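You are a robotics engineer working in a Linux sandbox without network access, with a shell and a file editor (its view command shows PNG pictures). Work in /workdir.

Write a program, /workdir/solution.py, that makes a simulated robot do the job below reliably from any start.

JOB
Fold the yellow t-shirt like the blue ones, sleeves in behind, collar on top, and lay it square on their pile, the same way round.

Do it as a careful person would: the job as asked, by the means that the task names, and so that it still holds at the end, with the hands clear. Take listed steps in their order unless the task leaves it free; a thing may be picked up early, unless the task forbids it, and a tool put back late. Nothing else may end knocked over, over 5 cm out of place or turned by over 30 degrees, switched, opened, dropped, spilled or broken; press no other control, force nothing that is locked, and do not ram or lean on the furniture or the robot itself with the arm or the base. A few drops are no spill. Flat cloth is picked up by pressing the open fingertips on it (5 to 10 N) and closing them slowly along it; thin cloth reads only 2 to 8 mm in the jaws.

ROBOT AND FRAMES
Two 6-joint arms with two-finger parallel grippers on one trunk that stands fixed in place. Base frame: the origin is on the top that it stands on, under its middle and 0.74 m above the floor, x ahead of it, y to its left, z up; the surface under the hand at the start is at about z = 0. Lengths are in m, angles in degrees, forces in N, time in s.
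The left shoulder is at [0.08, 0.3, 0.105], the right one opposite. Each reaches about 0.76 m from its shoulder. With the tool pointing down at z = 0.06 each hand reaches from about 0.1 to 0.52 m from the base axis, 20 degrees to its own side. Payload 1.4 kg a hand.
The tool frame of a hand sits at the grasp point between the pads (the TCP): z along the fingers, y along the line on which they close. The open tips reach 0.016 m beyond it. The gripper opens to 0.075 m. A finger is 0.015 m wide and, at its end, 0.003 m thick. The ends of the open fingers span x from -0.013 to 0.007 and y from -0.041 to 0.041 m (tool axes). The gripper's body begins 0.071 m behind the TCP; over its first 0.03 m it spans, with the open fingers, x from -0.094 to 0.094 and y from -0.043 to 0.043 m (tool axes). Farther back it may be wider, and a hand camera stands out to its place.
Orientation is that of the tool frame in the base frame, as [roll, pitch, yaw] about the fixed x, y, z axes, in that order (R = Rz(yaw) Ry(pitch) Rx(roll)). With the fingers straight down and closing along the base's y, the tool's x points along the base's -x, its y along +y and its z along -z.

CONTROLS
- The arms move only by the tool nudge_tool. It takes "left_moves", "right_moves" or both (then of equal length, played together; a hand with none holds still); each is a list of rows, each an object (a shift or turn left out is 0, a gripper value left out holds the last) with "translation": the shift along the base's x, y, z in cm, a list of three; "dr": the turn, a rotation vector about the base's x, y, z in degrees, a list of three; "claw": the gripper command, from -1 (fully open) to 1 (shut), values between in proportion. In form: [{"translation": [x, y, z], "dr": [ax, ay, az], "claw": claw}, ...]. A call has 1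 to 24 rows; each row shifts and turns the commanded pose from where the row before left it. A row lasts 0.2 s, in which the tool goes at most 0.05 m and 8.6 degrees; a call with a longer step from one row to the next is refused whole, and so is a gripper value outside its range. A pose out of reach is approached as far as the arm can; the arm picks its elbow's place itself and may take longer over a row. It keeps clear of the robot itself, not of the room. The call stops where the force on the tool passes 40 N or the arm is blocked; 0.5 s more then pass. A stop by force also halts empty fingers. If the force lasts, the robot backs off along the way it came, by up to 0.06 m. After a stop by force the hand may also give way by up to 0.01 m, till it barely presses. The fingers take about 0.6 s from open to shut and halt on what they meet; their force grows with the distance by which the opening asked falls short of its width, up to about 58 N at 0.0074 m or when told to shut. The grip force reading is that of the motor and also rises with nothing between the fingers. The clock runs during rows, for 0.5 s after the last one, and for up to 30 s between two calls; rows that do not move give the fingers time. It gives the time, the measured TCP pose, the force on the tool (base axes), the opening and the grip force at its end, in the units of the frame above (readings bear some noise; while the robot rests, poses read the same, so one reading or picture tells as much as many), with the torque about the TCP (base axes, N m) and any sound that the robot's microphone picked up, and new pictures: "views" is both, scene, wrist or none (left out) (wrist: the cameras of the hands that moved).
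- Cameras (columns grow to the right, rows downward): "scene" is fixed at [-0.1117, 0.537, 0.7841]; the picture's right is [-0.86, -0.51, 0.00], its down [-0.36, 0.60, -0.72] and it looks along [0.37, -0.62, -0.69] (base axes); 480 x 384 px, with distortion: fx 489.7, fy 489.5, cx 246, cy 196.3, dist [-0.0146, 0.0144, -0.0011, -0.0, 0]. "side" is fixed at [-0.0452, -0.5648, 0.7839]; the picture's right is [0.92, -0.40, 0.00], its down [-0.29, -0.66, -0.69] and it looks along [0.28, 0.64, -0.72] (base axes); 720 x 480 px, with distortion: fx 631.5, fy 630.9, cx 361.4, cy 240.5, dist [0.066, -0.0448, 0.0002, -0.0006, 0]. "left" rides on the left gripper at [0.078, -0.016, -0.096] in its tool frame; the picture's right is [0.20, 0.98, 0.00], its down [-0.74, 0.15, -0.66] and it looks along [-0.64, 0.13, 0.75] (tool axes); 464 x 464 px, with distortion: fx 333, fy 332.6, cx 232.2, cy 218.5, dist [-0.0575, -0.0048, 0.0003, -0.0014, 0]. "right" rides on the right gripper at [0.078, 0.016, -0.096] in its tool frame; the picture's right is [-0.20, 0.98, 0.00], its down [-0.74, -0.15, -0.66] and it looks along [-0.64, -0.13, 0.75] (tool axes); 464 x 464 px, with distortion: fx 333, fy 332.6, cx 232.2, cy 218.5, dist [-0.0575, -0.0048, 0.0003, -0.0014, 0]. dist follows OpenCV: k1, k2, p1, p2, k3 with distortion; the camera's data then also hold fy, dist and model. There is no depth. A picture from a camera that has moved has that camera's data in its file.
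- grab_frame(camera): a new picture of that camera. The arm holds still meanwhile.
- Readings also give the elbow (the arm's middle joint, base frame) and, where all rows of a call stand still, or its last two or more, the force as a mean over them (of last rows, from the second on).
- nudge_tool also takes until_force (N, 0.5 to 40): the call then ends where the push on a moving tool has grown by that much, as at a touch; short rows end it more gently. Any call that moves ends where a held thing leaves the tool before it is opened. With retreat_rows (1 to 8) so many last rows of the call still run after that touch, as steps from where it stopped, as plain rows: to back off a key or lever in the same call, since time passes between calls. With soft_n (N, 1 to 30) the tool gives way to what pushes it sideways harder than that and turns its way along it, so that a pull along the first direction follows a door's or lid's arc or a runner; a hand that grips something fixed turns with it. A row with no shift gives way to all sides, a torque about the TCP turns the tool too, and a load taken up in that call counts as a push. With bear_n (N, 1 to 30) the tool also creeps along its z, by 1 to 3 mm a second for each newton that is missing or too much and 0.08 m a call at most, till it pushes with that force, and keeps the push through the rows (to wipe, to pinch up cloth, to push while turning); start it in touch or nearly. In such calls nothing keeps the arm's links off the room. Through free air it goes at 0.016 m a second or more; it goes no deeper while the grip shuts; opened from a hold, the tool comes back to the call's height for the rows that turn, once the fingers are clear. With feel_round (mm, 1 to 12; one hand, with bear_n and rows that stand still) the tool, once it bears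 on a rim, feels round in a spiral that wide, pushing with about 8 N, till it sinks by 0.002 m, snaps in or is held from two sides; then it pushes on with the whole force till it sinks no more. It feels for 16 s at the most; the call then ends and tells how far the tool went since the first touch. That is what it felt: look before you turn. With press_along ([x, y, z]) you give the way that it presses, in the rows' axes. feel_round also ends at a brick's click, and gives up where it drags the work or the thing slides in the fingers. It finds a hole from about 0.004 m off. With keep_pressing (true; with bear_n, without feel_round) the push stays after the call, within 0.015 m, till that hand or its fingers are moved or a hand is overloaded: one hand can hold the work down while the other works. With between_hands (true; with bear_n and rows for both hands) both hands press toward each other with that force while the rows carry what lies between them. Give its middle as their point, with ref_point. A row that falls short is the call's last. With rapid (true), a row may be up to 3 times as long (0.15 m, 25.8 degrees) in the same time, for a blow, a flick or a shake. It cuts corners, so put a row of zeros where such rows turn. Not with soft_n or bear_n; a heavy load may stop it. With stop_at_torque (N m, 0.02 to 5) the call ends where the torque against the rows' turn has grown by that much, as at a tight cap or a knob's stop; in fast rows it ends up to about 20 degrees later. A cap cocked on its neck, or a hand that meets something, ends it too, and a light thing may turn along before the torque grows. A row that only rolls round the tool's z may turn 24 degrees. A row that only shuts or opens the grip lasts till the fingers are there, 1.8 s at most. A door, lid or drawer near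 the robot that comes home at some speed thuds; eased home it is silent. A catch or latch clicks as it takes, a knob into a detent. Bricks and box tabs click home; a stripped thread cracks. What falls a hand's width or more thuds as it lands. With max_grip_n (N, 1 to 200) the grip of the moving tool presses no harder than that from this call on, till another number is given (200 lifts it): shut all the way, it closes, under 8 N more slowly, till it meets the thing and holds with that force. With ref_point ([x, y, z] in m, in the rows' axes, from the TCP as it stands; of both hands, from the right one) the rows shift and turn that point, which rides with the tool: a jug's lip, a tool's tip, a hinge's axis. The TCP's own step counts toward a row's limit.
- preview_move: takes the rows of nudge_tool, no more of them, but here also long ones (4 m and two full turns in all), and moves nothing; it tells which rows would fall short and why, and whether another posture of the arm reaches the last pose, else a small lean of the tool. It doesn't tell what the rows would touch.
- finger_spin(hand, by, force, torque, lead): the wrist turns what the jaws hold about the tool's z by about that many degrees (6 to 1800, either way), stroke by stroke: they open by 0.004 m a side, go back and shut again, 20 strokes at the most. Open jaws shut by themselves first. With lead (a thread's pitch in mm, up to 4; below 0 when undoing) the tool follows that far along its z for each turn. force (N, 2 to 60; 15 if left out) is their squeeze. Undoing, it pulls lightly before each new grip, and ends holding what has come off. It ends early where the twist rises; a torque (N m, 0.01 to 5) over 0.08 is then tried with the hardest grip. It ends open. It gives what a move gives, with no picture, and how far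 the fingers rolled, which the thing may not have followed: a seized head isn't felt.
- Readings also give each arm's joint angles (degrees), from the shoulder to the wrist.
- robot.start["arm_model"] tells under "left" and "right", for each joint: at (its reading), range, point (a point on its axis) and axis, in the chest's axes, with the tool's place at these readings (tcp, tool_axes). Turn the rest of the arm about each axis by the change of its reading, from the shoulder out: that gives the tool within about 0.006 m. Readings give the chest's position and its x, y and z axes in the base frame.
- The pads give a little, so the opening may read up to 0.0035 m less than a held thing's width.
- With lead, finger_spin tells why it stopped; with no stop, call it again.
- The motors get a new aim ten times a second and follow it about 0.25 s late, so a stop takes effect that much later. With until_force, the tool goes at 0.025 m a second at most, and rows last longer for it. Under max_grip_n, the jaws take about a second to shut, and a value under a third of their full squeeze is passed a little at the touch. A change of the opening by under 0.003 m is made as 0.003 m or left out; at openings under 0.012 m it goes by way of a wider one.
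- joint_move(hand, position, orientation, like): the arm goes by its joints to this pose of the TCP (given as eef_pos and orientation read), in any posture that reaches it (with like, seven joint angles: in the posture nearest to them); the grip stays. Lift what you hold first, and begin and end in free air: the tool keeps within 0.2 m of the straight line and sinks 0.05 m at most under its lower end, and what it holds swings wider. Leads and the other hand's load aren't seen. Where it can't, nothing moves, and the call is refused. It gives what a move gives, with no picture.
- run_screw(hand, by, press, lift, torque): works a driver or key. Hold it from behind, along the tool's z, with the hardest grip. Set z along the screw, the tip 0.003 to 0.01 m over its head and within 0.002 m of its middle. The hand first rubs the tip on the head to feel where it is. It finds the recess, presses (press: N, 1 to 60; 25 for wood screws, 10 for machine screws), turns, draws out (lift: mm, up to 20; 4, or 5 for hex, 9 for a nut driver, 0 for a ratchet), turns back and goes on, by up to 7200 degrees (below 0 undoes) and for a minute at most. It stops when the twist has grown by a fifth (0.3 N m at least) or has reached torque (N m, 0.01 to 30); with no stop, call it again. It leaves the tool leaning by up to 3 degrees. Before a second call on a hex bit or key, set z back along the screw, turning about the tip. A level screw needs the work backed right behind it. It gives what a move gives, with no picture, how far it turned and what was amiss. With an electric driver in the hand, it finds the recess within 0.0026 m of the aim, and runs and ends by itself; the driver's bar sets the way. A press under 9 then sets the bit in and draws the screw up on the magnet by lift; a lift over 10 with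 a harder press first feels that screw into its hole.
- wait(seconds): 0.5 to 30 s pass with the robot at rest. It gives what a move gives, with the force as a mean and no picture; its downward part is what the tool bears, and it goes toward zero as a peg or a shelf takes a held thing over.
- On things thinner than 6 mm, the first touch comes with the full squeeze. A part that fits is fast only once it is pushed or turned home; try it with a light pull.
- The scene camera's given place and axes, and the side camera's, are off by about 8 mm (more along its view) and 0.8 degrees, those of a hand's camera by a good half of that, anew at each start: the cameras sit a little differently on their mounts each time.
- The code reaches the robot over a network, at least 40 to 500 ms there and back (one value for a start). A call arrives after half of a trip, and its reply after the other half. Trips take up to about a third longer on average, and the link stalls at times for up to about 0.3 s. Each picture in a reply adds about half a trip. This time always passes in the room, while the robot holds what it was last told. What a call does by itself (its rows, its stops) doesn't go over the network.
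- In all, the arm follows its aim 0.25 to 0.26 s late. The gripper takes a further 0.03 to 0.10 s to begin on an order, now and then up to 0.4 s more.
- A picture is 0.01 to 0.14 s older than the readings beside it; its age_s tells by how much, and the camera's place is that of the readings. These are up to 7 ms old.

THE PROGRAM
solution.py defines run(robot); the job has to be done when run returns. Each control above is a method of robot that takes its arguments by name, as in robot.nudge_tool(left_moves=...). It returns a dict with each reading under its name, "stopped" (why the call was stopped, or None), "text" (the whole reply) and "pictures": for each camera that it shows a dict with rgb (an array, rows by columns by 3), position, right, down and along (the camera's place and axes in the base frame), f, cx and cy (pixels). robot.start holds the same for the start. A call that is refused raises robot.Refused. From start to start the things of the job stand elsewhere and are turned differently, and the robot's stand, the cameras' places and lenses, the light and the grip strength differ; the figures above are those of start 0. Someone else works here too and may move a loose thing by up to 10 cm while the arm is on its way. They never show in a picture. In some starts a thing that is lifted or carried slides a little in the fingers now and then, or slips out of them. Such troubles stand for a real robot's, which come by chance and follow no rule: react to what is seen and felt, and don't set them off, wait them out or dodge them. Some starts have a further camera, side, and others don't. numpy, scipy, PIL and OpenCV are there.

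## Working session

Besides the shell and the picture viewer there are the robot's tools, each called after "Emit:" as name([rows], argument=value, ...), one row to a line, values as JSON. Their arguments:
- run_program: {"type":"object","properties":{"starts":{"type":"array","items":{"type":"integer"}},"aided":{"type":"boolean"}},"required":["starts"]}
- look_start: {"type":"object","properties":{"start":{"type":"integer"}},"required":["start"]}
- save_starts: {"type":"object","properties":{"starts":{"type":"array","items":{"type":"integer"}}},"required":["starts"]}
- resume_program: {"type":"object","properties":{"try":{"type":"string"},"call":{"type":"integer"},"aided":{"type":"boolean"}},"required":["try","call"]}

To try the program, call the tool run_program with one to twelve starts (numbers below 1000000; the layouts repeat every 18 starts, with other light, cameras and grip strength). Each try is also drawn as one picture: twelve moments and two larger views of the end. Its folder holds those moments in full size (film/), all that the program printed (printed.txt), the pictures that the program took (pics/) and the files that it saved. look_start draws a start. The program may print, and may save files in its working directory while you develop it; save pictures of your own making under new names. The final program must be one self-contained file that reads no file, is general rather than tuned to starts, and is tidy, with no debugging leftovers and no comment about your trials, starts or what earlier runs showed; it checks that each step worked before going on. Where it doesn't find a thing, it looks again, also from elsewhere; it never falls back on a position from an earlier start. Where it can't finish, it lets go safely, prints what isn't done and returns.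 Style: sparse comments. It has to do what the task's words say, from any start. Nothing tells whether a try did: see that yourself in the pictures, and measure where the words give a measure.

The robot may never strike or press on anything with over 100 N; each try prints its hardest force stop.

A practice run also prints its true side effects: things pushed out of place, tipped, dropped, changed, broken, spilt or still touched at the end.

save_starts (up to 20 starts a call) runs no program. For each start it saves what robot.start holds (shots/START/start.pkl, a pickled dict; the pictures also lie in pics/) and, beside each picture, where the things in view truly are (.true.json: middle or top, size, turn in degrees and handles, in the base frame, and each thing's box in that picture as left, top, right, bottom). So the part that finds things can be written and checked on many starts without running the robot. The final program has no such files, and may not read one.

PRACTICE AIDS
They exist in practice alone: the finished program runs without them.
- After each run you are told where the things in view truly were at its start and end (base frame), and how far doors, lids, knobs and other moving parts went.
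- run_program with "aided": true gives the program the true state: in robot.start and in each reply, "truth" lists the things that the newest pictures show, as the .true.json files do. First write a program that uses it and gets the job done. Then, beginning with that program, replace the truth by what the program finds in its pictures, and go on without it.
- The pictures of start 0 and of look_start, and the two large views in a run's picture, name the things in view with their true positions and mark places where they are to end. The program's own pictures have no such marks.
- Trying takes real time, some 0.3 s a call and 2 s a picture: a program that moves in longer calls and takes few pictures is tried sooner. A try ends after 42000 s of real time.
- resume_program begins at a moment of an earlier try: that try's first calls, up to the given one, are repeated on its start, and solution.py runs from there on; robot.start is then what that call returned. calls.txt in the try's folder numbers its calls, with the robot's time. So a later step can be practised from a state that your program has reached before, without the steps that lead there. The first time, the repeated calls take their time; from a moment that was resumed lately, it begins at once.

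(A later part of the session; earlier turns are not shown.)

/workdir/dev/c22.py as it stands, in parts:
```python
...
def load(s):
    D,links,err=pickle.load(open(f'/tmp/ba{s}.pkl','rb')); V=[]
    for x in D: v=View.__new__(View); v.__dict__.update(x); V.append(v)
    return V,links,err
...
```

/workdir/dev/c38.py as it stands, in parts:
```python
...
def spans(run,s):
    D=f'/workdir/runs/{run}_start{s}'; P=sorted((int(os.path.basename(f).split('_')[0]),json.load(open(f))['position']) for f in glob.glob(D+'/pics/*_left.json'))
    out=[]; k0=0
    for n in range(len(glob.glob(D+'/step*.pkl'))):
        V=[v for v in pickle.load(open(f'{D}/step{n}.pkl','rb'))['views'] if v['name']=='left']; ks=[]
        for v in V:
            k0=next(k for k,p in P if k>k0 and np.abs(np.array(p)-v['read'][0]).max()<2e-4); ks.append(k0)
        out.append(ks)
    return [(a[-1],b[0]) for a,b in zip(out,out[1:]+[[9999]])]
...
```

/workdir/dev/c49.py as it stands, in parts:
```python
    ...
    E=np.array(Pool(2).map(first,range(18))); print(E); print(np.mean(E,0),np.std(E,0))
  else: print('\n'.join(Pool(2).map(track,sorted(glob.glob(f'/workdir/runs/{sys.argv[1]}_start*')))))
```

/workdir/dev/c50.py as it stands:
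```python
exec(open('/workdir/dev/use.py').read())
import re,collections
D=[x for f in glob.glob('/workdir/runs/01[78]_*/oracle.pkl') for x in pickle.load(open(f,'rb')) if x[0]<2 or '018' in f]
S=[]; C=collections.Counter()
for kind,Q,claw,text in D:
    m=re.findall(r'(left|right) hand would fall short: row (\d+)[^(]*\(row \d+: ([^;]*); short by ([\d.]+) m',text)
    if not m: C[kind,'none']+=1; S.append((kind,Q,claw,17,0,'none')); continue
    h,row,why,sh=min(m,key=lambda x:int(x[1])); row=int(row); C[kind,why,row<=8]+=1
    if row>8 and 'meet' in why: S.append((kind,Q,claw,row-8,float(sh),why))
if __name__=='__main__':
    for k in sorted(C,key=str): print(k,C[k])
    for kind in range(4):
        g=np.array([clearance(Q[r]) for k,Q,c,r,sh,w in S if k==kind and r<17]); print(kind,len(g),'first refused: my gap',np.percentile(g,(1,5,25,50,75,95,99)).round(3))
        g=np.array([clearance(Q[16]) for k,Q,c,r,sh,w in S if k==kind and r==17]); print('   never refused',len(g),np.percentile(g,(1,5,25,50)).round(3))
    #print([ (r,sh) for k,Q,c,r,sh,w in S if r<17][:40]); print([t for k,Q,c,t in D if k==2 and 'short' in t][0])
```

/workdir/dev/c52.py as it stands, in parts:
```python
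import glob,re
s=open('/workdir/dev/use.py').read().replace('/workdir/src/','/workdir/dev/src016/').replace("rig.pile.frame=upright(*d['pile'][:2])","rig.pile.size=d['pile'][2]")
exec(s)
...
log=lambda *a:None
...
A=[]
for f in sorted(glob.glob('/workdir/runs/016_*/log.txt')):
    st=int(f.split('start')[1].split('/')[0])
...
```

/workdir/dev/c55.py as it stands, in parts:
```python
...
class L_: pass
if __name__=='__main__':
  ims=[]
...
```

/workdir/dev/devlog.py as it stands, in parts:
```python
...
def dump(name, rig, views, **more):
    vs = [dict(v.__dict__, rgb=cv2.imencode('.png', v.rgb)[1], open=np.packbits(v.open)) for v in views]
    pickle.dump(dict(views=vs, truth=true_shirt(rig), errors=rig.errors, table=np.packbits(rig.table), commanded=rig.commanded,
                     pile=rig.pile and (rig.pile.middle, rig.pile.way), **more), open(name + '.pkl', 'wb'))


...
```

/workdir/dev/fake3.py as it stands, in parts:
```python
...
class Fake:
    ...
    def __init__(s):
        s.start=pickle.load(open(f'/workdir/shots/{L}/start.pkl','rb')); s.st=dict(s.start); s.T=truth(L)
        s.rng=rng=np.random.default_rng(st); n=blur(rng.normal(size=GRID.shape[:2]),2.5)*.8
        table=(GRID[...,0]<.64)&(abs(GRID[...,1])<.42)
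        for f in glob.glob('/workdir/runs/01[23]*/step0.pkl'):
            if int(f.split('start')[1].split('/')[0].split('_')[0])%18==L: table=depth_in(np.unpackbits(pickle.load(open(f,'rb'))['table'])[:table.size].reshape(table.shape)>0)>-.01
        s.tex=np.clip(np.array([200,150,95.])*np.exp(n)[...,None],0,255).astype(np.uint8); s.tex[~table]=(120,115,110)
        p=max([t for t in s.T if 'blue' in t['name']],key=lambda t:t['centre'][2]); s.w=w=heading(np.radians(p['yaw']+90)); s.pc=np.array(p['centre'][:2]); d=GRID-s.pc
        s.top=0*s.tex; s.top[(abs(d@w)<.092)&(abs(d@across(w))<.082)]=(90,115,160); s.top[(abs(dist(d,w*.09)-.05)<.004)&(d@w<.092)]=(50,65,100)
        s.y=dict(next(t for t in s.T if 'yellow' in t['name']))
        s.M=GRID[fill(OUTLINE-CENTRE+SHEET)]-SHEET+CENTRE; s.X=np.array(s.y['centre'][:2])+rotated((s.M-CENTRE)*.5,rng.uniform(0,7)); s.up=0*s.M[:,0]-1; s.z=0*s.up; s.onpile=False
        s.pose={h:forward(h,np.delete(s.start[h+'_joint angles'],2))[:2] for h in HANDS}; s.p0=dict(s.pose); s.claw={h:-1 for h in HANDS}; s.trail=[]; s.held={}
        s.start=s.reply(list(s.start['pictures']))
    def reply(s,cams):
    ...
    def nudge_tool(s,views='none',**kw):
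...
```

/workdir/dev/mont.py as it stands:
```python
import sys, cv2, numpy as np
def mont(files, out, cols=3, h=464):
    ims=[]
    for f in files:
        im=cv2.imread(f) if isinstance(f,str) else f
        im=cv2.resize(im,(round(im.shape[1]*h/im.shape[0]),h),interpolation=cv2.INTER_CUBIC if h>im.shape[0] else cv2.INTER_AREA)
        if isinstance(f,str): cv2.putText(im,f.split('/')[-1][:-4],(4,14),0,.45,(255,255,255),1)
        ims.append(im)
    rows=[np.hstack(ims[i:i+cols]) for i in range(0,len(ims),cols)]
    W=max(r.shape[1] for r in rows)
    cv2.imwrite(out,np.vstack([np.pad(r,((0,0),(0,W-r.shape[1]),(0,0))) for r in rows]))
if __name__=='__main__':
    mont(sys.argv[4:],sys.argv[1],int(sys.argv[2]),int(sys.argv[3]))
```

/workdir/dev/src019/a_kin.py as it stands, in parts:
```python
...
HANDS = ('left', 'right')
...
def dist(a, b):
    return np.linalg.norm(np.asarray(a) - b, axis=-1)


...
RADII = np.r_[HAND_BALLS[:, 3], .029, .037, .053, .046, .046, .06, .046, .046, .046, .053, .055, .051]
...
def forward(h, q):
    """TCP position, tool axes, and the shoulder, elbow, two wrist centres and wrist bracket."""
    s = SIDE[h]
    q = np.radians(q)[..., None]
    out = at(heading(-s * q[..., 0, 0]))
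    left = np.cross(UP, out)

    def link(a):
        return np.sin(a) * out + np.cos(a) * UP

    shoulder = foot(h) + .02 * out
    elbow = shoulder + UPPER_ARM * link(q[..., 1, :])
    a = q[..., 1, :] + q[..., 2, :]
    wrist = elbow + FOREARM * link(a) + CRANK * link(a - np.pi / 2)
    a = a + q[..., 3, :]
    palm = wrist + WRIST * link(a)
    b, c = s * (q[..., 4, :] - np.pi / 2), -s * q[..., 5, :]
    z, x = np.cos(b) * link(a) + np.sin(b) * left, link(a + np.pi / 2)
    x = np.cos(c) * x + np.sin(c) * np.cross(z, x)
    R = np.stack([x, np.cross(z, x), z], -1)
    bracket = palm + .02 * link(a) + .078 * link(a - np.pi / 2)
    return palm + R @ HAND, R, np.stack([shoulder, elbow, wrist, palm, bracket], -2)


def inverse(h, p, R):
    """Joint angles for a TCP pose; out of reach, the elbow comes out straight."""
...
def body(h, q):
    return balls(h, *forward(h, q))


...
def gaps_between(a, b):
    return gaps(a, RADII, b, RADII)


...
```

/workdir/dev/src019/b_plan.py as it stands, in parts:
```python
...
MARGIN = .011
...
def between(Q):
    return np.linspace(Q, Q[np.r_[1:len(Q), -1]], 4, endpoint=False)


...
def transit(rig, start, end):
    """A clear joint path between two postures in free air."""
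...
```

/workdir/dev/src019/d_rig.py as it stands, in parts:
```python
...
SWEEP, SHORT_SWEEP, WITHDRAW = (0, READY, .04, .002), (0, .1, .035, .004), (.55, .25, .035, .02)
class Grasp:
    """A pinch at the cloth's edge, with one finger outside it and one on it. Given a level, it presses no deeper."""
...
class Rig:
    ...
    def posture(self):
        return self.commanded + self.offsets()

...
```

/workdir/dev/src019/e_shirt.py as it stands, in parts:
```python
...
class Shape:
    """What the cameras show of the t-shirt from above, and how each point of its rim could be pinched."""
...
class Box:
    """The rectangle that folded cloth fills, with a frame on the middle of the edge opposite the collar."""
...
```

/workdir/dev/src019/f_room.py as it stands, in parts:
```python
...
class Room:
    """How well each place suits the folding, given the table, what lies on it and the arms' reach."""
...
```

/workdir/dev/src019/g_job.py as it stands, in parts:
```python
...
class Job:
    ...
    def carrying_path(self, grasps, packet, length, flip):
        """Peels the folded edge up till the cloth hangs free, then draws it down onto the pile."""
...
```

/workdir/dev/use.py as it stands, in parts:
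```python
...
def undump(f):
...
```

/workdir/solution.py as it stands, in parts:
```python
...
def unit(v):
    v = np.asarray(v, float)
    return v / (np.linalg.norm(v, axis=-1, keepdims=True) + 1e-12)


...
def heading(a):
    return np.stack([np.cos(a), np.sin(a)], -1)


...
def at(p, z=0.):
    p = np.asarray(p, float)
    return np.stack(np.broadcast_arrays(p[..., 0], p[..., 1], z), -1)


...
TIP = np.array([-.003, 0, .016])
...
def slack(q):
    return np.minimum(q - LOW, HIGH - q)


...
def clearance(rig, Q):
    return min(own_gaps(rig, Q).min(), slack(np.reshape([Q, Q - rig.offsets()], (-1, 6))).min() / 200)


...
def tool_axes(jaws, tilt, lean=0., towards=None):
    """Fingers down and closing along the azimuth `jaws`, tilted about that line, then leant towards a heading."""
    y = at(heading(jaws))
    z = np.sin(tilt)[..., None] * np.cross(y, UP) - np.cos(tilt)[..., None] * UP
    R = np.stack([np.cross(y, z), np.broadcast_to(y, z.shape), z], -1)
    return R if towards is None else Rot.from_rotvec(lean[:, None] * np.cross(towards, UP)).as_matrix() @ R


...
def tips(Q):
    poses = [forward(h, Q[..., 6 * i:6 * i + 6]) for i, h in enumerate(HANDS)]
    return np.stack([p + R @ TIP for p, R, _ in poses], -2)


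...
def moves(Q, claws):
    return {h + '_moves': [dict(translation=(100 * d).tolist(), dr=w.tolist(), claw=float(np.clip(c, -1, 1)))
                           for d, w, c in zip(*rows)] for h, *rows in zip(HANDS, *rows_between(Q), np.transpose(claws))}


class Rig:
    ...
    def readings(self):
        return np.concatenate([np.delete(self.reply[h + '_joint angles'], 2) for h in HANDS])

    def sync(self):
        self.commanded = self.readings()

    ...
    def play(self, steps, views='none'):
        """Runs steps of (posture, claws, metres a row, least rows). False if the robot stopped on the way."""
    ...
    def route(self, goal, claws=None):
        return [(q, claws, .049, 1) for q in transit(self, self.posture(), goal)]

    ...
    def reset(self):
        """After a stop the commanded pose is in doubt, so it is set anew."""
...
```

```bash
cd /workdir; export OMP_NUM_THREADS=1 OPENBLAS_NUM_THREADS=1; cat > dev/c60.py <<'E'
"""postures at refusals, from the wrist cameras' poses"""
exec(open('/workdir/dev/use.py').read())
import re
CAM={'left':np.array([.078,-.016,-.096]),'right':np.array([.078,.016,-.096])}
def tool(f,h,ref):
    c=json.load(open(f)); A=np.array([c['right'],c['down'],c['along']]); R=A.T@ref[1]; return np.array(c['position'])-R@ref[0],R
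def refs(D):
    d=pickle.load(open(D+'/step0.pkl','rb')); out={}
    for v in d['views'][:2]:
        p,R,_=forward(v['name'],v['joints']); eye,ax=v['read']; out[v['name']]=((eye-p)@R,ax@R)
    return out
def postures(D):
    r=refs(D); out={}
    for f in sorted(glob.glob(D+'/pics/*_left.json')):
        try: T=[tool(f.replace('left',h),h,r[h]) for h in HANDS]
        except FileNotFoundError: continue
        out[int(os.path.basename(f)[:3])]=np.array([t[0] for t in T]),np.concatenate([inverse(h,*t) for h,t in zip(HANDS,T)])
    return out
if __name__=='__main__':
  out=[]
  for D in sorted(glob.glob(f'/workdir/runs/{sys.argv[1]}_start*')):
    ls=[l for l in open(D+'/log.txt') if 'would meet' in l]
    if not ls: continue
    P=postures(D)
    for l in ls:
        ps=np.array([x.split() for x in re.findall(r' [lr] \[([^\]]*)\]',l)],float); k=min(P,key=lambda k:abs(P[k][0]-ps).max())
        if abs(P[k][0]-ps).max()>.004: continue
        q=P[k][1]; a,b=body('left',q[:6]),body('right',q[6:]); G=dist(a[:,None],b)-RADII[:,None]-RADII; i,j=np.unravel_index(G.argmin(),G.shape); out.append(q)
        print(D[-3:],k,q.round().astype(int),'gap %.3f'%G.min(),i,j,a[i],b[j],re.findall(r'(\w+) hand out',l))
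  pickle.dump(out,open(f'/workdir/dev/refused{sys.argv[1]}.pkl','wb'))
E
python3 dev/c60.py 019; ls dev/*.py | tr '\n' ' '; cat dev/c52.py | head -70
```

```text
228 102 [ 75  52  47  67 106  47   7  23  93  67  86  25] gap 0.015 17 24 [ 0.213 -0.257  0.222] [ 0.152 -0.289  0.281] ['right']
228 111 [ 73  51  46  68 104  48   8  25  93  67  87  27] gap 0.012 10 16 [ 0.262 -0.203  0.153] [ 0.306 -0.186  0.169] ['left']
232 87 [ 35  16  64  80  69  62  52  -4 105  64  98 -38] gap 0.017 3 17 [ 0.332 -0.007  0.298] [ 0.276 -0.02   0.308] ['left', 'right']
232 96 [ 35  15  65  79  69  61  53  -5 106  63  95 -36] gap 0.018 3 17 [ 0.327 -0.01   0.298] [ 0.271 -0.022  0.313] ['left', 'right']
232 105 [ 36  16  65  78  70  61  54  -7 110  60  97 -41] gap 0.027 3 17 [ 0.33  -0.016  0.291] [ 0.262 -0.024  0.301] ['left', 'right']
232 105 [ 36  16  65  78  70  61  54  -7 110  60  97 -41] gap 0.027 3 17 [ 0.33  -0.016  0.291] [ 0.262 -0.024  0.301] ['left']
232 115 [ 37  17  62  77  74  56  55  -6 113  59  98 -51] gap 0.031 16 17 [0.236 0.01  0.351] [ 0.255 -0.018  0.285] ['left', 'right']
232 124 [ 36  19  64  78  73  57  53  -5 113  60 104 -47] gap 0.033 16 17 [0.246 0.009 0.338] [ 0.268 -0.025  0.274] ['left', 'right']
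232 210 [ 48  40  53  74  87  22  78  15 101  63 114 -80] gap 0.004 16 15 [ 0.249 -0.011  0.207] [ 0.223 -0.017  0.22 ] ['right']
232 211 [ 49  40  53  74  87  22  78  14 102  63 114 -80] gap 0.002 16 15 [ 0.245 -0.016  0.205] [ 0.222 -0.021  0.218] ['left']
240 268 [ 8 31 67 79 94 72 53 44 63 73 90  8] gap 0.015 16 17 [0.431 0.12  0.22 ] [0.383 0.124 0.188] ['left']
240 269 [ 8 30 67 80 93 72 53 44 61 74 91  6] gap 0.015 16 17 [0.428 0.123 0.224] [0.38  0.13  0.193] ['left']
240 273 [ 7 26 67 80 93 73 53 44 60 76 91  6] gap 0.024 16 17 [0.424 0.131 0.248] [0.38  0.129 0.198] ['right']
240 274 [ 7 24 67 80 92 75 53 44 60 76 91  7] gap 0.031 16 17 [0.42  0.13  0.268] [0.383 0.124 0.204] ['right']
240 275 [ 7 21 67 80 91 76 53 44 60 76 91  7] gap 0.038 16 19 [0.415 0.128 0.285] [0.335 0.061 0.297] ['right']
240 278 [ 8 18 68 80 90 79 52 42 60 76 89 11] gap 0.029 16 19 [0.408 0.119 0.306] [0.337 0.054 0.307] ['right']
240 279 [ 9 15 69 80 88 83 51 40 61 76 87 16] gap 0.024 16 19 [0.395 0.111 0.329] [0.335 0.043 0.324] ['right']
240 280 [10 13 69 80 87 84 51 39 61 76 86 17] gap 0.019 16 19 [0.389 0.107 0.339] [0.335 0.041 0.328] ['right']
242 48 [51 34 78 74 89  8 11 29 73 77 88 68] gap 0.007 17 16 [ 0.363 -0.08   0.193] [ 0.401 -0.104  0.215] ['left', 'right']
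242 49 [51 33 78 74 89  8 11 29 73 77 88 68] gap 0.007 17 16 [ 0.363 -0.08   0.193] [ 0.401 -0.104  0.215] ['left', 'right']
248 100 [ 33  31  62  76  75   9  76  20  85  61 110 -87] gap 0.014 23 17 [0.191 0.215 0.331] [0.168 0.148 0.278] ['right']
248 101 [ 33  31  62  76  75   9  76  19  85  61 109 -86] gap 0.015 23 17 [0.191 0.215 0.331] [0.168 0.146 0.279] ['left']
248 113 [ 47  43  50  76  86  13  79  17 101  62 113 -78] gap 0.016 16 16 [0.262 0.006 0.201] [ 0.246 -0.032  0.215] ['left']
dev/arms.py dev/c1.py dev/c10.py dev/c11.py dev/c12.py dev/c13.py dev/c14.py dev/c15.py dev/c16.py dev/c17.py dev/c18.py dev/c19.py dev/c2.py dev/c20.py dev/c21.py dev/c22.py dev/c23.py dev/c24.py dev/c25.py dev/c26.py dev/c27.py dev/c28.py dev/c29.py dev/c3.py dev/c30.py dev/c31.py dev/c32.py dev/c33.py dev/c34.py dev/c35.py dev/c36.py dev/c37.py dev/c38.py dev/c39.py dev/c4.py dev/c40.py dev/c41.py dev/c42.py dev/c43.py dev/c44.py dev/c45.py dev/c46.py dev/c47.py dev/c48.py dev/c49.py dev/c5.py dev/c50.py dev/c51.py dev/c52.py dev/c53.py dev/c54.py dev/c55.py dev/c56.py dev/c57.py dev/c58.py dev/c59.py dev/c6.py dev/c60.py dev/c7.py dev/c8.py dev/c9.py dev/cl.py dev/devlog.py dev/e1.py dev/e2.py dev/e3.py dev/e4.py dev/f_job_old.py dev/fake.py dev/fake2.py dev/fake3.py dev/fit.py dev/kin.py dev/ld.py dev/lib.py dev/mont.py dev/pin.py dev/s1.py dev/s2.py dev/s3.py dev/s4.py dev/s5.py dev/s6.py dev/s7.py dev/sheet.py dev/t.py dev/use.py dev/vs.py dev/x1.py dev/x2.py dev/x3.py dev/x4.py dev/x5.py dev/x6.py import glob,re
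s=open('/workdir/dev/use.py').read().replace('/workdir/src/','/workdir/dev/src016/').replace("rig.pile.frame=upright(*d['pile'][:2])","rig.pile.size=d['pile'][2]")
exec(s)
from multiprocessing import Pool
log=lambda *a:None
VARIANT=dict(sweep=True); MOST_MOVES=1e9
def one(a):
    st,k,kind,pinch,res=a
    rig,V,d=undump(f'/workdir/runs/016_start{st}/step{k}.pkl'); rig.commanded=d['commanded']; rig.reachable=lambda Q:True; rig.handle=lambda hands,Q,*a,**k:(setattr(rig,'Q',Q),hands)[1]
    job=Job.__new__(Job); job.rig=rig; job.moves=job.misses=0; job.shunned=[]
    G=[Grasp(np.array(e),heading(np.radians(t))) for e,t in pinch]; m=(G[0].edge+G[1].edge)/2; w=G[0].inward
    g=dict(zip(HANDS,G)); shape=Shape(rig,V,.014)
    if kind=='HALF': path=job.folding_path(g,m+.16*w,-w,.02)
    else: path=job.carrying_path(g,upright(m,w),.195,kind=='True')
    job.act([(g,path)],pace=.025)
    return a,getattr(rig,'Q',None)
A=[]
for f in sorted(glob.glob('/workdir/runs/016_*/log.txt')):
    st=int(f.split('start')[1].split('/')[0])
    for k,part in enumerate(open(f).read().split('\nNOTE ')[1:]):
        m=re.search(r'^(HALF|CARRY (\w+))',part,re.M)
        if not m: continue
        P=re.findall(r"^plan \{'left': \(array\(\[(.*?)\]\), (.*?)\), 'right': \(array\(\[(.*?)\]\), (.*?)\)",part,re.M)
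        r=re.search(r'n=1[2-4] l \[[^\]]*? (\S+) ?\] F\[(.*?)\] op (\S+) (\d+) r \[[^\]]*? (\S+) ?\] F\[(.*?)\] op (\S+) (\d+)',part[m.start():][part[m.start():].find('op 0.04'):])
        if P: p=P[-1]; A.append((st,k,m.group(2) or 'HALF',[(eval(p[0]),float(p[1])),(eval(p[2]),float(p[3]))],('MISSED' if 'MISSED' in part else 'LOST' if 'LOST' in part else 'ok',r and r.groups())))
pickle.dump(Pool(2).map(one,A),open('/tmp/q016.pkl','wb'))
```

```bash
cd /workdir; export OMP_NUM_THREADS=1 OPENBLAS_NUM_THREADS=1; cat > dev/c61.py <<'E'
exec(open('/workdir/dev/c60.py').read().split("if __name__")[0])
exec(open('/workdir/dev/c50.py').read().split("if __name__")[0].split('\n',1)[1])
def pairs(q):
    a,b=body('left',q[:6]),body('right',q[6:]); return dist(a[:,None],b)-RADII[:,None]-RADII
grp=lambda i:'fing' if i<6 else 'rail' if i<11 else 'body' if i<14 else 'cam' if i<17 else 'brk' if i==17 else 'arm'
def near(q):
    G=pairs(q); i,j=np.unravel_index(G.argmin(),G.shape); return G.min(),tuple(sorted((grp(i),grp(j))))
ok=collections.defaultdict(list); bad=collections.defaultdict(list)
for D in sorted(glob.glob('/workdir/runs/019_start*'))+sorted(glob.glob('/workdir/runs/016_start*')):
    try: P=postures(D)
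    except Exception as e: continue
    for k,(p,q) in P.items():
        g,t=near(q); ok[t].append(g)
for kind,Q,c,r,sh,w in S:
    if 'other' in w and r<17: g,t=near(Q[r]); bad[t].append((g,near(Q[r-1])[0],kind))
for t in sorted(set(ok)|set(bad)):
    print(t,'reached',len(ok[t]),np.sort(ok[t])[:6].round(3),'| oracle refused',len(bad[t]),np.percentile([b[0] for b in bad[t]],(25,50,90,100)).round(3) if bad[t] else '', np.percentile([b[1] for b in bad[t]],(0,25,50)).round(3) if bad[t] else '')
E
python3 dev/c61.py; cat dev/s7.py | head -50
```

```text
('arm', 'arm') reached 152 [0.009 0.01  0.012 0.012 0.013 0.015] | oracle refused 2 [-0.022 -0.017 -0.01  -0.008] [-0.022 -0.018 -0.013]
('arm', 'brk') reached 276 [0.001 0.005 0.006 0.007 0.01  0.01 ] | oracle refused 233 [-0.017 -0.012 -0.001  0.011] [-0.03  -0.013 -0.008]
('arm', 'cam') reached 88 [0.019 0.024 0.027 0.029 0.031 0.032] | oracle refused 9 [-0.005 -0.003  0.009  0.011] [-0.006 -0.     0.002]
('arm', 'fing') reached 128 [0.01  0.013 0.067 0.109 0.111 0.112] | oracle refused 2 [-0.007 -0.005 -0.003 -0.002] [-0.004 -0.003 -0.001]
('arm', 'rail') reached 100 [0.013 0.014 0.014 0.022 0.025 0.05 ] | oracle refused 16 [-0.009 -0.007  0.001  0.008] [-0.016 -0.005 -0.002]
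('body', 'brk') reached 1 [0.018] | oracle refused 49 [-0.013 -0.011 -0.006 -0.004] [-0.018 -0.01  -0.007]
('body', 'cam') reached 4 [0.012 0.013 0.013 0.018] | oracle refused 48 [-0.011 -0.007 -0.001  0.005] [-0.033 -0.009 -0.003]
('body', 'rail') reached 1 [0.025] | oracle refused 23 [-0.019 -0.015 -0.006 -0.002] [-0.025 -0.015 -0.012]
('brk', 'brk') reached 57 [0.005 0.009 0.009 0.009 0.01  0.01 ] | oracle refused 282 [-0.015 -0.01  -0.001  0.007] [-0.023 -0.01  -0.006]
('brk', 'cam') reached 246 [0.003 0.004 0.006 0.007 0.007 0.007] | oracle refused 72 [-0.009 -0.005  0.002  0.01 ] [-0.02  -0.007 -0.003]
('brk', 'fing') reached 52 [0.016 0.017 0.018 0.019 0.02  0.026] | oracle refused 0  
('brk', 'rail') reached 69 [-0.005  0.008  0.01   0.017  0.017  0.04 ] | oracle refused 59 [-0.012 -0.009 -0.002  0.002] [-0.019 -0.01  -0.006]
('cam', 'cam') reached 100 [0.002 0.004 0.006 0.01  0.01  0.011] | oracle refused 0  
('cam', 'fing') reached 282 [-0.01  -0.007  0.009  0.011  0.012  0.013] | oracle refused 24 [-0.012 -0.011 -0.005  0.   ] [-0.019 -0.012 -0.007]
('cam', 'rail') reached 132 [-0.019 -0.018 -0.008 -0.007 -0.006 -0.006] | oracle refused 69 [-0.015 -0.011 -0.004  0.002] [-0.023 -0.015 -0.009]
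('fing', 'fing') reached 817 [0.041 0.044 0.044 0.045 0.045 0.046] | oracle refused 2 [-0.014 -0.014 -0.013 -0.013] [-0.013 -0.012 -0.011]
('fing', 'rail') reached 84 [-0.007  0.008  0.009  0.01   0.018  0.036] | oracle refused 45 [-0.016 -0.013 -0.003  0.009] [-0.026 -0.018 -0.01 ]
('rail', 'rail') reached 272 [-0.007 -0.006 -0.006 -0.003 -0.003 -0.001] | oracle refused 266 [-0.023 -0.019 -0.01   0.004] [-0.042 -0.021 -0.017]
import os,pickle,time
def axes(rng,a,z):
    R=tool_axes(np.array(a),np.array(rng.uniform(-.6,.6)))
    w=rng.normal(size=3)*(.15 if z<.14 else .4)*np.array([1,1,0]); return Rot.from_rotvec(w).as_matrix()@R
def run(robot):
    rng=np.random.default_rng(int(os.getcwd().split('start')[-1].split('_')[0])); t0=time.time(); out=[]
    read=lambda r:np.concatenate([np.delete(r[h+'_joint angles'],2) for h in HANDS])
    q0=read(robot.start); t=np.linspace(0,1,17)[:,None]; flat=lambda p,s=0:0*p[...,0]+.06
    while time.time()-t0<620:
        z=rng.choice([.1,.12,rng.uniform(.1,.35)]); p=np.array([rng.uniform(.17,.52),rng.uniform(-.3,.2)]); a=rng.uniform(0,6.3); R=axes(rng,a,z)
        q=inverse('right',at(p,z)-R@TIP,R); goal=np.r_[-35,-20,90,60,90,0,q]
        if slack(q).min()<6 or q[2]<45 or clearance(goal)<.035: continue
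        Q=np.vstack([q0,transit(q0,goal,flat,.025)])
        if clearance(Q)<.015: continue
        Q=np.vstack([np.linspace(a_,b_,5)[1:] for a_,b_ in zip(Q,Q[1:])]); Q=np.vstack([q0,Q]); claw=rng.choice([-.2,-.2,1.])
        try:
            for i in range(0,len(Q)-1,24): r=robot.nudge_tool(**moves(Q[i:i+25],np.full((len(Q[i:i+25])-1,2),claw)))
        except robot.Refused: break
        bad=r['stopped'] or 'reach' in r['text']; q0=read(r) if bad else goal; now=read(r); n=0
        for _ in range(6000):
            near=rng.random()<.75; d=heading(a+np.pi/2+rng.choice([0,np.pi])+rng.uniform(-.8,.8)) if near else heading(rng.uniform(0,6.3))
            s=(rng.uniform(.14,.21) if near else rng.uniform(.12,.4))-.08*t; R=np.broadcast_to(axes(rng,angle(d)+np.pi/2+rng.choice([0,np.pi])+rng.uniform(-1,1)*(.8 if near else 1.6),z),(17,3,3))
            ql=inverse('left',at(p+d*s,z+rng.normal()*.004)-R@TIP,R); Q=np.c_[ql,np.tile(now[6:],(17,1))]
            if slack(ql).min()<3 or ql[:,2].min()<36 or abs(np.diff(ql,axis=0)).max()>10 or clearance(Q[0])<.008 or clearance(Q[-1])>-.005: continue
            if gaps_to_body(balls(*forward('left',ql))).min()<.02: continue
            lead=np.linspace(now,Q[0],9)
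            if clearance(lead)<.008: continue
            try: text=robot.preview_move(left_moves=moves(np.vstack([lead,Q[1:]]),np.full((24,2),claw))['left_moves'])['text']
            except robot.Refused as e: text='REFUSED '+str(e)
            out.append((2 if near else 3,Q,claw,text)); n+=1
            if n>=25: break
    pickle.dump(out,open('oracle.pkl','wb')); print(len(out))
```

```bash
cd /workdir; export OMP_NUM_THREADS=1 OPENBLAS_NUM_THREADS=1; cat > dev/s8.py <<'E'
import os,pickle,time
class W:
    margin=.03
    offsets=staticmethod(lambda:0)
    ground=staticmethod(lambda p,s=0:0*p[...,0]+.09)
def sample(rng):
    while True:
        m=np.array([rng.uniform(.25,.42),rng.uniform(-.12,.12),rng.uniform(.17,.24)]); d=at(heading(np.pi/2+rng.uniform(-1.3,1.3)))*rng.uniform(.06,.13)
        R=tool_axes(rng.uniform(0,6.3,2),rng.uniform(-.6,.6,2)); P=np.array([m+d,m-d])
        ik=lambda P:np.concatenate([inverse(h,P[...,i,:]-R[i]@TIP,np.broadcast_to(R[i],P.shape[:-2]+(3,3))) for i,h in enumerate(HANDS)],-1)
        q=ik(P)
        if slack(q.reshape(2,6)).min()<6 or min(q[2],q[8])<45: continue
        a,b=body('left',q[:6]),body('right',q[6:]); G=dist(a[:,None],b)-RADII[:,None]-RADII; i,j=np.unravel_index(G.argmin(),G.shape)
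        if not .012<G.min()<.035: continue
        n=unit(a[i]-b[j])*rng.choice([-1,1]); s=rng.choice([.008,.014,.02,.03,.045]); k=int(np.clip(.11/s,3,7))
        Q=ik(P+(np.arange(k+1)-k/2)[:,None,None]*s*n)
        if slack(Q.reshape(-1,6)).min()<4 or Q[:,[2,8]].min()<42 or abs(np.diff(Q,axis=0)).max()>20 or clearance(W,Q)<.012 or tips(Q)[...,2].min()<.14: continue
        return Q
def run(robot):
    rng=np.random.default_rng(int(os.getcwd().split('start')[-1].split('_')[0])); t0=time.time(); out=[]
    rig=Rig(robot); rig.ground=W.ground; rig.margin=.04; rig.claws[:]=-.2
    home=np.array([-10,-10,80,70,90,0.]*2); text=lambda:rig.reply['text']
    while time.time()-t0<420:
        Q=sample(rng); rig.margin=.035
        steps=rig.route(Q[0]); steps=[(q,c,.012 if i>len(steps)-3 else p,n) for i,(q,c,p,n) in enumerate(steps)]
        if not rig.play(steps):
            rig.margin=.04; rig.play([(q,c,.015,n) for q,c,p,n in rig.route(home)]); rig.reset(); continue
        before=rig.readings(); rig.reply=robot.nudge_tool(**moves(Q,np.full((len(Q)-1,2),-.2))); out.append((Q,before,rig.readings(),text()))
        if 'reach' in text() or rig.reply['stopped']:
            rig.sync(); rig.play([(q,c,.015,n) for q,c,p,n in rig.route(home)]); rig.reset()
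        else: rig.commanded=Q[-1]
        pickle.dump(out,open('lag.pkl','wb'))
    print(len(out))
E
cat src/[a-y]*.py dev/s8.py > solution.py; python3 - <<'E'
exec(open('/workdir/solution.py').read())
rng=np.random.default_rng(0); t=time.time()
for i in range(5): Q=sample(rng); print(len(Q),clearance(W,Q),time.time()-t)
E
```

```text
8 0.022790700587366187 0.1298825740814209
8 0.030050649683485805 0.1415576934814453
4 0.026905397505117994 0.42806410789489746
4 0.01817446214642557 0.7211189270019531
4 0.02780721375662587 0.976055383682251
```

Emit:
run_program(starts=[0,3,5,9,11,12], aided=true)

```text
start 0: the program ran to its end; ended at 174 s after 59 calls; force stops 0; side effects: none; picture: runs/020_start0/film.png
truly, at the start (base frame, m): yellow t-shirt middle [0.173, -0.074, 0.028], its own corners (two of the hem, then the upper outer ends) [[0.151, -0.011, 0.002], [0.215, -0.03, 0.002], [0.258, -0.069, 0.001], [0.149, -0.095, 0.001]], the middle of its top edge [0.242, -0.097, 0.02], 23% lying open; folded blue t-shirt middle [0.388, 0.016, 0.03], turned -156.0 degrees; folded blue t-shirt middle [0.398, 0.014, 0.01], turned -159.0 degrees
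truly, at the end (base frame, m): yellow t-shirt middle [0.173, -0.074, 0.028], its own corners (two of the hem, then the upper outer ends) [[0.151, -0.011, 0.002], [0.215, -0.03, 0.002], [0.258, -0.069, 0.001], [0.149, -0.095, 0.001]], the middle of its top edge [0.242, -0.097, 0.02], 23% lying open; folded blue t-shirt middle [0.388, 0.016, 0.03], turned -156.0 degrees; folded blue t-shirt middle [0.398, 0.014, 0.01], turned -159.0 degrees
28

start 3: the program ran to its end; ended at 168 s after 60 calls; force stops 0; side effects: none; picture: runs/020_start3/film.png
truly, at the start (base frame, m): yellow t-shirt middle [0.187, -0.018, 0.028], its own corners (two of the hem, then the upper outer ends) [[0.179, 0.048, 0.002], [0.237, 0.015, 0.002], [0.27, -0.032, 0.001], [0.158, -0.033, 0.001]], the middle of its top edge [0.249, -0.056, 0.02], 23% lying open; folded blue t-shirt middle [0.472, -0.034, 0.01], turned 125.0 degrees; folded blue t-shirt middle [0.473, -0.028, 0.03], turned 128.0 degrees
truly, at the end (base frame, m): yellow t-shirt middle [0.187, -0.018, 0.028], its own corners (two of the hem, then the upper outer ends) [[0.179, 0.048, 0.002], [0.237, 0.015, 0.002], [0.27, -0.032, 0.001], [0.158, -0.033, 0.001]], the middle of its top edge [0.249, -0.056, 0.02], 23% lying open; folded blue t-shirt middle [0.473, -0.028, 0.03], turned 128.0 degrees; folded blue t-shirt middle [0.472, -0.034, 0.01], turned 125.0 degrees
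30

start 5: the program ran to its end; ended at 168 s after 52 calls; force stops 0; side effects: none; picture: runs/020_start5/film.png
truly, at the start (base frame, m): yellow t-shirt middle [0.206, -0.076, 0.028], its own corners (two of the hem, then the upper outer ends) [[0.243, -0.02, 0.002], [0.265, -0.083, 0.002], [0.26, -0.14, 0.001], [0.174, -0.068, 0.001]], the middle of its top edge [0.227, -0.145, 0.02], 23% lying open; folded blue t-shirt middle [0.46, -0.148, 0.03], turned 143.0 degrees; folded blue t-shirt middle [0.463, -0.158, 0.01], turned 140.0 degrees
truly, at the end (base frame, m): yellow t-shirt middle [0.206, -0.076, 0.028], its own corners (two of the hem, then the upper outer ends) [[0.243, -0.02, 0.002], [0.265, -0.083, 0.002], [0.26, -0.14, 0.001], [0.174, -0.068, 0.001]], the middle of its top edge [0.227, -0.145, 0.02], 23% lying open; folded blue t-shirt middle [0.46, -0.148, 0.03], turned 143.0 degrees; folded blue t-shirt middle [0.463, -0.158, 0.01], turned 140.0 degrees
25

start 9: the program ran to its end; ended at 171 s after 59 calls; force stops 0; side effects: none; picture: runs/020_start9/film.png
truly, at the start (base frame, m): yellow t-shirt middle [0.178, -0.029, 0.028], its own corners (two of the hem, then the upper outer ends) [[0.219, 0.024, 0.002], [0.237, -0.041, 0.002], [0.228, -0.097, 0.001], [0.147, -0.02, 0.001]], the middle of its top edge [0.195, -0.1, 0.02], 23% lying open; folded blue t-shirt middle [0.417, -0.171, 0.03], turned 111.0 degrees; folded blue t-shirt middle [0.416, -0.174, 0.01], turned 108.0 degrees
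truly, at the end (base frame, m): yellow t-shirt middle [0.178, -0.029, 0.028], its own corners (two of the hem, then the upper outer ends) [[0.219, 0.024, 0.002], [0.237, -0.041, 0.002], [0.228, -0.097, 0.001], [0.147, -0.02, 0.001]], the middle of its top edge [0.195, -0.1, 0.02], 23% lying open; folded blue t-shirt middle [0.417, -0.171, 0.03], turned 111.0 degrees; folded blue t-shirt middle [0.416, -0.174, 0.01], turned 108.0 degrees
28

start 11: the program ran to its end; ended at 164 s after 56 calls; force stops 0; side effects: none; picture: runs/020_start11/film.png
truly, at the start (base frame, m): yellow t-shirt middle [0.131, -0.071, 0.028], its own corners (two of the hem, then the upper outer ends) [[0.112, -0.007, 0.002], [0.175, -0.03, 0.002], [0.215, -0.071, 0.001], [0.105, -0.09, 0.001]], the middle of its top edge [0.198, -0.098, 0.02], 23% lying open; folded blue t-shirt middle [0.433, -0.113, 0.03], turned -178.0 degrees; folded blue t-shirt middle [0.438, -0.119, 0.01], turned 179.0 degrees
truly, at the end (base frame, m): yellow t-shirt middle [0.131, -0.071, 0.028], its own corners (two of the hem, then the upper outer ends) [[0.112, -0.007, 0.002], [0.175, -0.03, 0.002], [0.215, -0.071, 0.001], [0.105, -0.09, 0.001]], the middle of its top edge [0.198, -0.098, 0.02], 23% lying open; folded blue t-shirt middle [0.433, -0.113, 0.03], turned -178.0 degrees; folded blue t-shirt middle [0.438, -0.119, 0.01], turned 179.0 degrees
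28

start 12: the program ran to its end; ended at 159 s after 56 calls; force stops 0; side effects: none; picture: runs/020_start12/film.png
truly, at the start (base frame, m): yellow t-shirt middle [0.138, -0.062, 0.028], its own corners (two of the hem, then the upper outer ends) [[0.113, 0.001, 0.002], [0.178, -0.016, 0.002], [0.222, -0.053, 0.001], [0.114, -0.083, 0.001]], the middle of its top edge [0.207, -0.082, 0.02], 23% lying open; folded blue t-shirt middle [0.429, 0.096, 0.03], turned 162.0 degrees; folded blue t-shirt middle [0.431, 0.093, 0.01], turned 159.0 degrees
truly, at the end (base frame, m): yellow t-shirt middle [0.138, -0.062, 0.028], its own corners (two of the hem, then the upper outer ends) [[0.113, 0.001, 0.002], [0.178, -0.016, 0.002], [0.222, -0.053, 0.001], [0.114, -0.083, 0.001]], the middle of its top edge [0.207, -0.082, 0.02], 23% lying open; folded blue t-shirt middle [0.429, 0.096, 0.03], turned 162.0 degrees; folded blue t-shirt middle [0.431, 0.093, 0.01], turned 159.0 degrees
27
```

```bash
cd /workdir; export OMP_NUM_THREADS=1 OPENBLAS_NUM_THREADS=1; cat > dev/c62.py <<'E'
exec(open('/workdir/dev/use.py').read())
import re
D=[x for f in glob.glob('/workdir/runs/020_*/lag.pkl') for x in pickle.load(open(f,'rb'))]
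def lagged(Q,L):
    k=np.arange(len(Q)); G=np.array([np.interp(k-L,k,c) for c in Q.T]).T
    return np.minimum(gaps_between(body('left',Q[:,:6]),body('right',G[:,6:])).min(-1),gaps_between(body('left',G[:,:6]),body('right',Q[:,6:])).min(-1))
rows=[]
for Q,b,a,t in D:
    m=re.findall(r'(left|right) hand out of reach[^(]*\(row (\d+): ([^;]*)',t); r=min([int(x[1]) for x in m],default=0)
    rows.append((r,m,dist(*tips(Q[:2])[:,0]),[lagged(Q,L) for L in (0,.5,1,1.5,2,2.5)],Q))
print(len(rows),'refused',sum(r[0]>0 for r in rows))
for r,m,s,g,Q in rows:
    if r: print(r,[x[0] for x in m],'step %.3f'%s,np.array([x[r] for x in g]),'row before',np.array([x[r-1] for x in g]))
for i,L in enumerate((0,.5,1,1.5,2,2.5)):
    print(L,'passed',np.sort([g[i].min() for r,m,s,g,Q in rows if not r])[:10])
for s0 in (.008,.014,.02,.03,.045): print(s0,sum(abs(s-s0)<.002 for r,m,s,g,Q in rows),sum(abs(s-s0)<.002 and r>0 for r,m,s,g,Q in rows))
E
python3 dev/c62.py
```

```text
166 refused 0
0 passed [0.012 0.012 0.012 0.013 0.013 0.013 0.013 0.013 0.014 0.014]
0.5 passed [-0.008 -0.008 -0.008 -0.006 -0.003 -0.003 -0.002 -0.002 -0.002 -0.002]
1 passed [-0.031 -0.028 -0.028 -0.026 -0.026 -0.026 -0.025 -0.025 -0.023 -0.023]
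1.5 passed [-0.052 -0.049 -0.046 -0.046 -0.04  -0.036 -0.036 -0.035 -0.032 -0.032]
2 passed [-0.062 -0.054 -0.047 -0.047 -0.047 -0.045 -0.045 -0.044 -0.044 -0.039]
2.5 passed [-0.062 -0.059 -0.053 -0.053 -0.053 -0.048 -0.047 -0.047 -0.046 -0.045]
0.008 52 0
0.014 26 0
0.02 26 0
0.03 33 0
0.045 29 0
```

```bash
cd /workdir; export OMP_NUM_THREADS=1 OPENBLAS_NUM_THREADS=1; cat > dev/rp.py <<'E'
"""replay helpers: a Job built from a dump"""
exec(open('/workdir/dev/use.py').read())
import re
LINES=[]
log=lambda *a:LINES.append(' '.join(map(str,a)))
report=lambda *a:None
VARIANT=dict(carry=WITHDRAW,half=WITHDRAW)
class Done(Exception): pass
ROOMS={}
def logs(run,s): return open(f'/workdir/runs/{run}_start{s}/log.txt').read().split('NOTE ')[1:]
def job_at(run,s,n,height=None,room=True):
    rig,V,d=undump(f'/workdir/runs/{run}_start{s}/step{n}.pkl'); rig.commanded=d['commanded']; rig.margin=MARGIN
    job=Job.__new__(Job); job.rig=rig; job.moves=job.misses=job.lays=job.drapes=0; job.shunned=[]; job.released=d['released']; job.anchors=d['anchors']; job.history=[]
    job.shape=Shape(rig,V,height); job.V=V; job.d=d; job.place=job.shape.middle
    if room:
        if (run,s) not in ROOMS: ROOMS[run,s]=Room(rig)
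        job.room=ROOMS[run,s]
    def handle(hands,Q,*a,**k):
        rig.Q=Q; raise Done
    rig.handle=handle
    return job
def until_done(f,*a):
    try: return f(*a)
    except Done: return 'acted'
def dense(Q,n=20): return np.vstack([np.linspace(a,b,n,endpoint=False) for a,b in zip(Q,Q[1:])]+[Q[-1:]])
def worst(rig,Q):
    D=dense(Q)-rig.offsets(); a,b=body('left',D[:,:6]),body('right',D[:,6:]); G=dist(a[:,:,None],b[:,None])-RADII[:,None]-RADII; k,i,j=np.unravel_index(G.argmin(),G.shape)
    return 'gap %.3f at %.2f of %d balls %d %d'%(G.min(),k/20,len(Q),i,j)
E
cat > /tmp/t.py <<'E'
exec(open('/workdir/dev/rp.py').read())
for s,n in ((232,9),(232,12)):
    job=job_at('019',s,n,.008 if n==9 else .014); rig=job.rig; rig.margin=MARGIN+.003*(n-9); way=heading(np.radians(100))
    until_done(job.fold_in_half,way); print(LINES[-1][-90:]); T=np.vstack([rig.posture(),transit(rig,rig.posture(),rig.Q[0])]); print(s,n,'route',worst(rig,T),'%.3f'%clearance(rig,between(T)),'| op',worst(rig,rig.Q)); print(T.round().astype(int))
for s,n,w in ((228,10,81),(232,24,None),(248,10,None)):
    job=job_at('019',s,n,.014); rig=job.rig; G=pickle.load(open(f'/workdir/runs/019_start{s}/step{n+1}.pkl','rb'))['grasps']; box=Box(job.shape,G['left'][1])
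    g={h:Grasp(*G[h]) for h in HANDS}; VARIANT['carry']=WITHDRAW if s<234 else SHORT_SWEEP
    until_done(job.act,[(g,job.carrying_path(g,box.frame,box.size[1],True))],VARIANT['carry']); print(s,n,LINES[-1][-70:],worst(rig,rig.Q),'first',worst(rig,rig.Q[:3]))
for s,n in ((242,4),(240,30)): print([l[-80:] for l in logs('019',s)[n].split('\n') if l.startswith('plan')])
E
python3 /tmp/t.py
```

```text
y([ 0.237, -0.009]), -80.0)} cost 103 faults [0.02 0.02 0.03 0.06 0.42 0.26 0.17] at 25 OK
232 9 route gap 0.012 at 11.50 of 20 balls 3 17 0.012 | op gap 0.010 at 1.45 of 27 balls 16 16
[[  30  -26   82   80   42  108   10  -12   76   80   82  108]
 [  30  -23   81   80   44  104   13  -11   78   79   83   97]
 [  31  -19   80   80   47  101   17  -11   80   77   85   85]
 [  31  -16   78   80   49   97   20  -10   82   76   86   74]
 [  32  -13   77   80   51   94   23  -10   85   74   88   62]
 [  32   -9   76   80   53   90   27   -9   87   73   89   51]
 [  33   -6   75   80   56   87   30   -9   89   72   91   39]
 [  33   -2   73   80   58   83   33   -8   91   70   92   28]
 [  34    1   72   80   60   80   37   -7   93   69   94   16]
 [  34    4   71   80   63   76   40   -7   95   67   95    5]
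 [  35    8   70   80   65   73   44   -6   98   66   96   -7]
 [  35   11   68   80   68   69   47   -6  100   65   98  -18]
 [  35   14   66   80   70   66   51   -4  103   64   99  -30]
 [  36   17   64   80   73   63   55   -2  106   63  100  -41]
 [  36   20   63   80   74   59   58   -1  108   61  102  -53]
 [  38   24   62   80   76   56   62    0  110   59  104  -64]
 [  38   28   61   80   78   52   65   -1  111   58  105  -75]
 [  38   31   61   80   81   48   68   -2  113   56  107  -87]
 [  39   35   60   80   83   45   71   -2  115   55  108  -98]
 [  39   38   58   80   86   41   74   -1  117   53  110 -110]]
37, -0.013]), -80.0)} cost 106 faults [ 0.02  0.02  0.02  0.05  0.49  0.25 -0.73] at 25 OK
232 12 route gap 0.022 at 12.50 of 20 balls 3 17 0.020 | op gap 0.019 at 1.45 of 27 balls 16 16
[[  30  -26   82   80   42  108   10  -12   76   80   66  108]
 [  30  -23   81   80   44  104   13  -12   78   78   68   97]
 [  31  -19   80   80   47  101   17  -11   81   77   71   85]
 [  32  -16   78   80   49   97   20  -11   83   75   73   74]
 [  32  -13   77   80   51   93   24  -10   85   74   76   62]
 [  33   -9   76   80   54   89   27  -10   87   72   78   51]
 [  33   -6   75   80   56   86   30   -9   90   71   81   40]
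 [  34   -3   73   80   58   82   34   -9   92   69   83   28]
 [  34    1   72   80   61   78   37   -8   94   68   85   17]
 [  34    4   71   79   63   75   40   -8   96   67   88    5]
 [  35    7   69   79   66   71   43   -7   99   65   89   -7]
 [  35   10   68   79   69   67   46   -7  101   64   91  -18]
 [  35   13   66   78   73   62   49   -7  104   63   92  -30]
 [  36   15   64   77   75   59   53   -5  107   62   94  -42]
 [  37   18   62   78   76   56   57   -3  110   61   97  -53]
 [  37   22   61   78   78   53   62   -1  113   59  101  -64]
 [  38   27   61   78   80   50   66   -2  114   57  104  -75]
 [  39   31   60   79   82   46   69   -2  115   55  107  -86]
 [  39   34   60   79   84   42   72   -3  117   53  110  -97]
 [  40   38   59   79   86   38   75   -2  119   51  112 -109]]
228 10 , 81.0)} cost 176 faults [0.02 0.04 0.04 0.02 0.46 0.2  0.48] at 36 OK gap 0.008 at 0.25 of 37 balls 17 22 first gap 0.008 at 0.25 of 3 balls 17 22
232 24 , 63.0)} cost 239 faults [0.08 0.03 0.04 0.09 0.62 0.16 0.37] at 30 OK gap 0.010 at 11.50 of 37 balls 22 17 first gap 0.010 at 1.45 of 3 balls 22 19
248 10 , 65.0)} cost 272 faults [0.01 0.03 0.04 0.03 0.57 0.35 0.46] at 35 OK gap 0.009 at 35.55 of 37 balls 25 8 first gap 0.010 at 0.20 of 3 balls 24 17
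[', -0.14 ]), -156.0)} cost 6 faults [0.   0.01 0.   0.   0.04 0.25 0.15] at 18 OK']
['32, 0.014]), 127.0)} cost 6 faults [0.   0.01 0.   0.   0.11 0.24 0.1 ] at 18 OK']
```

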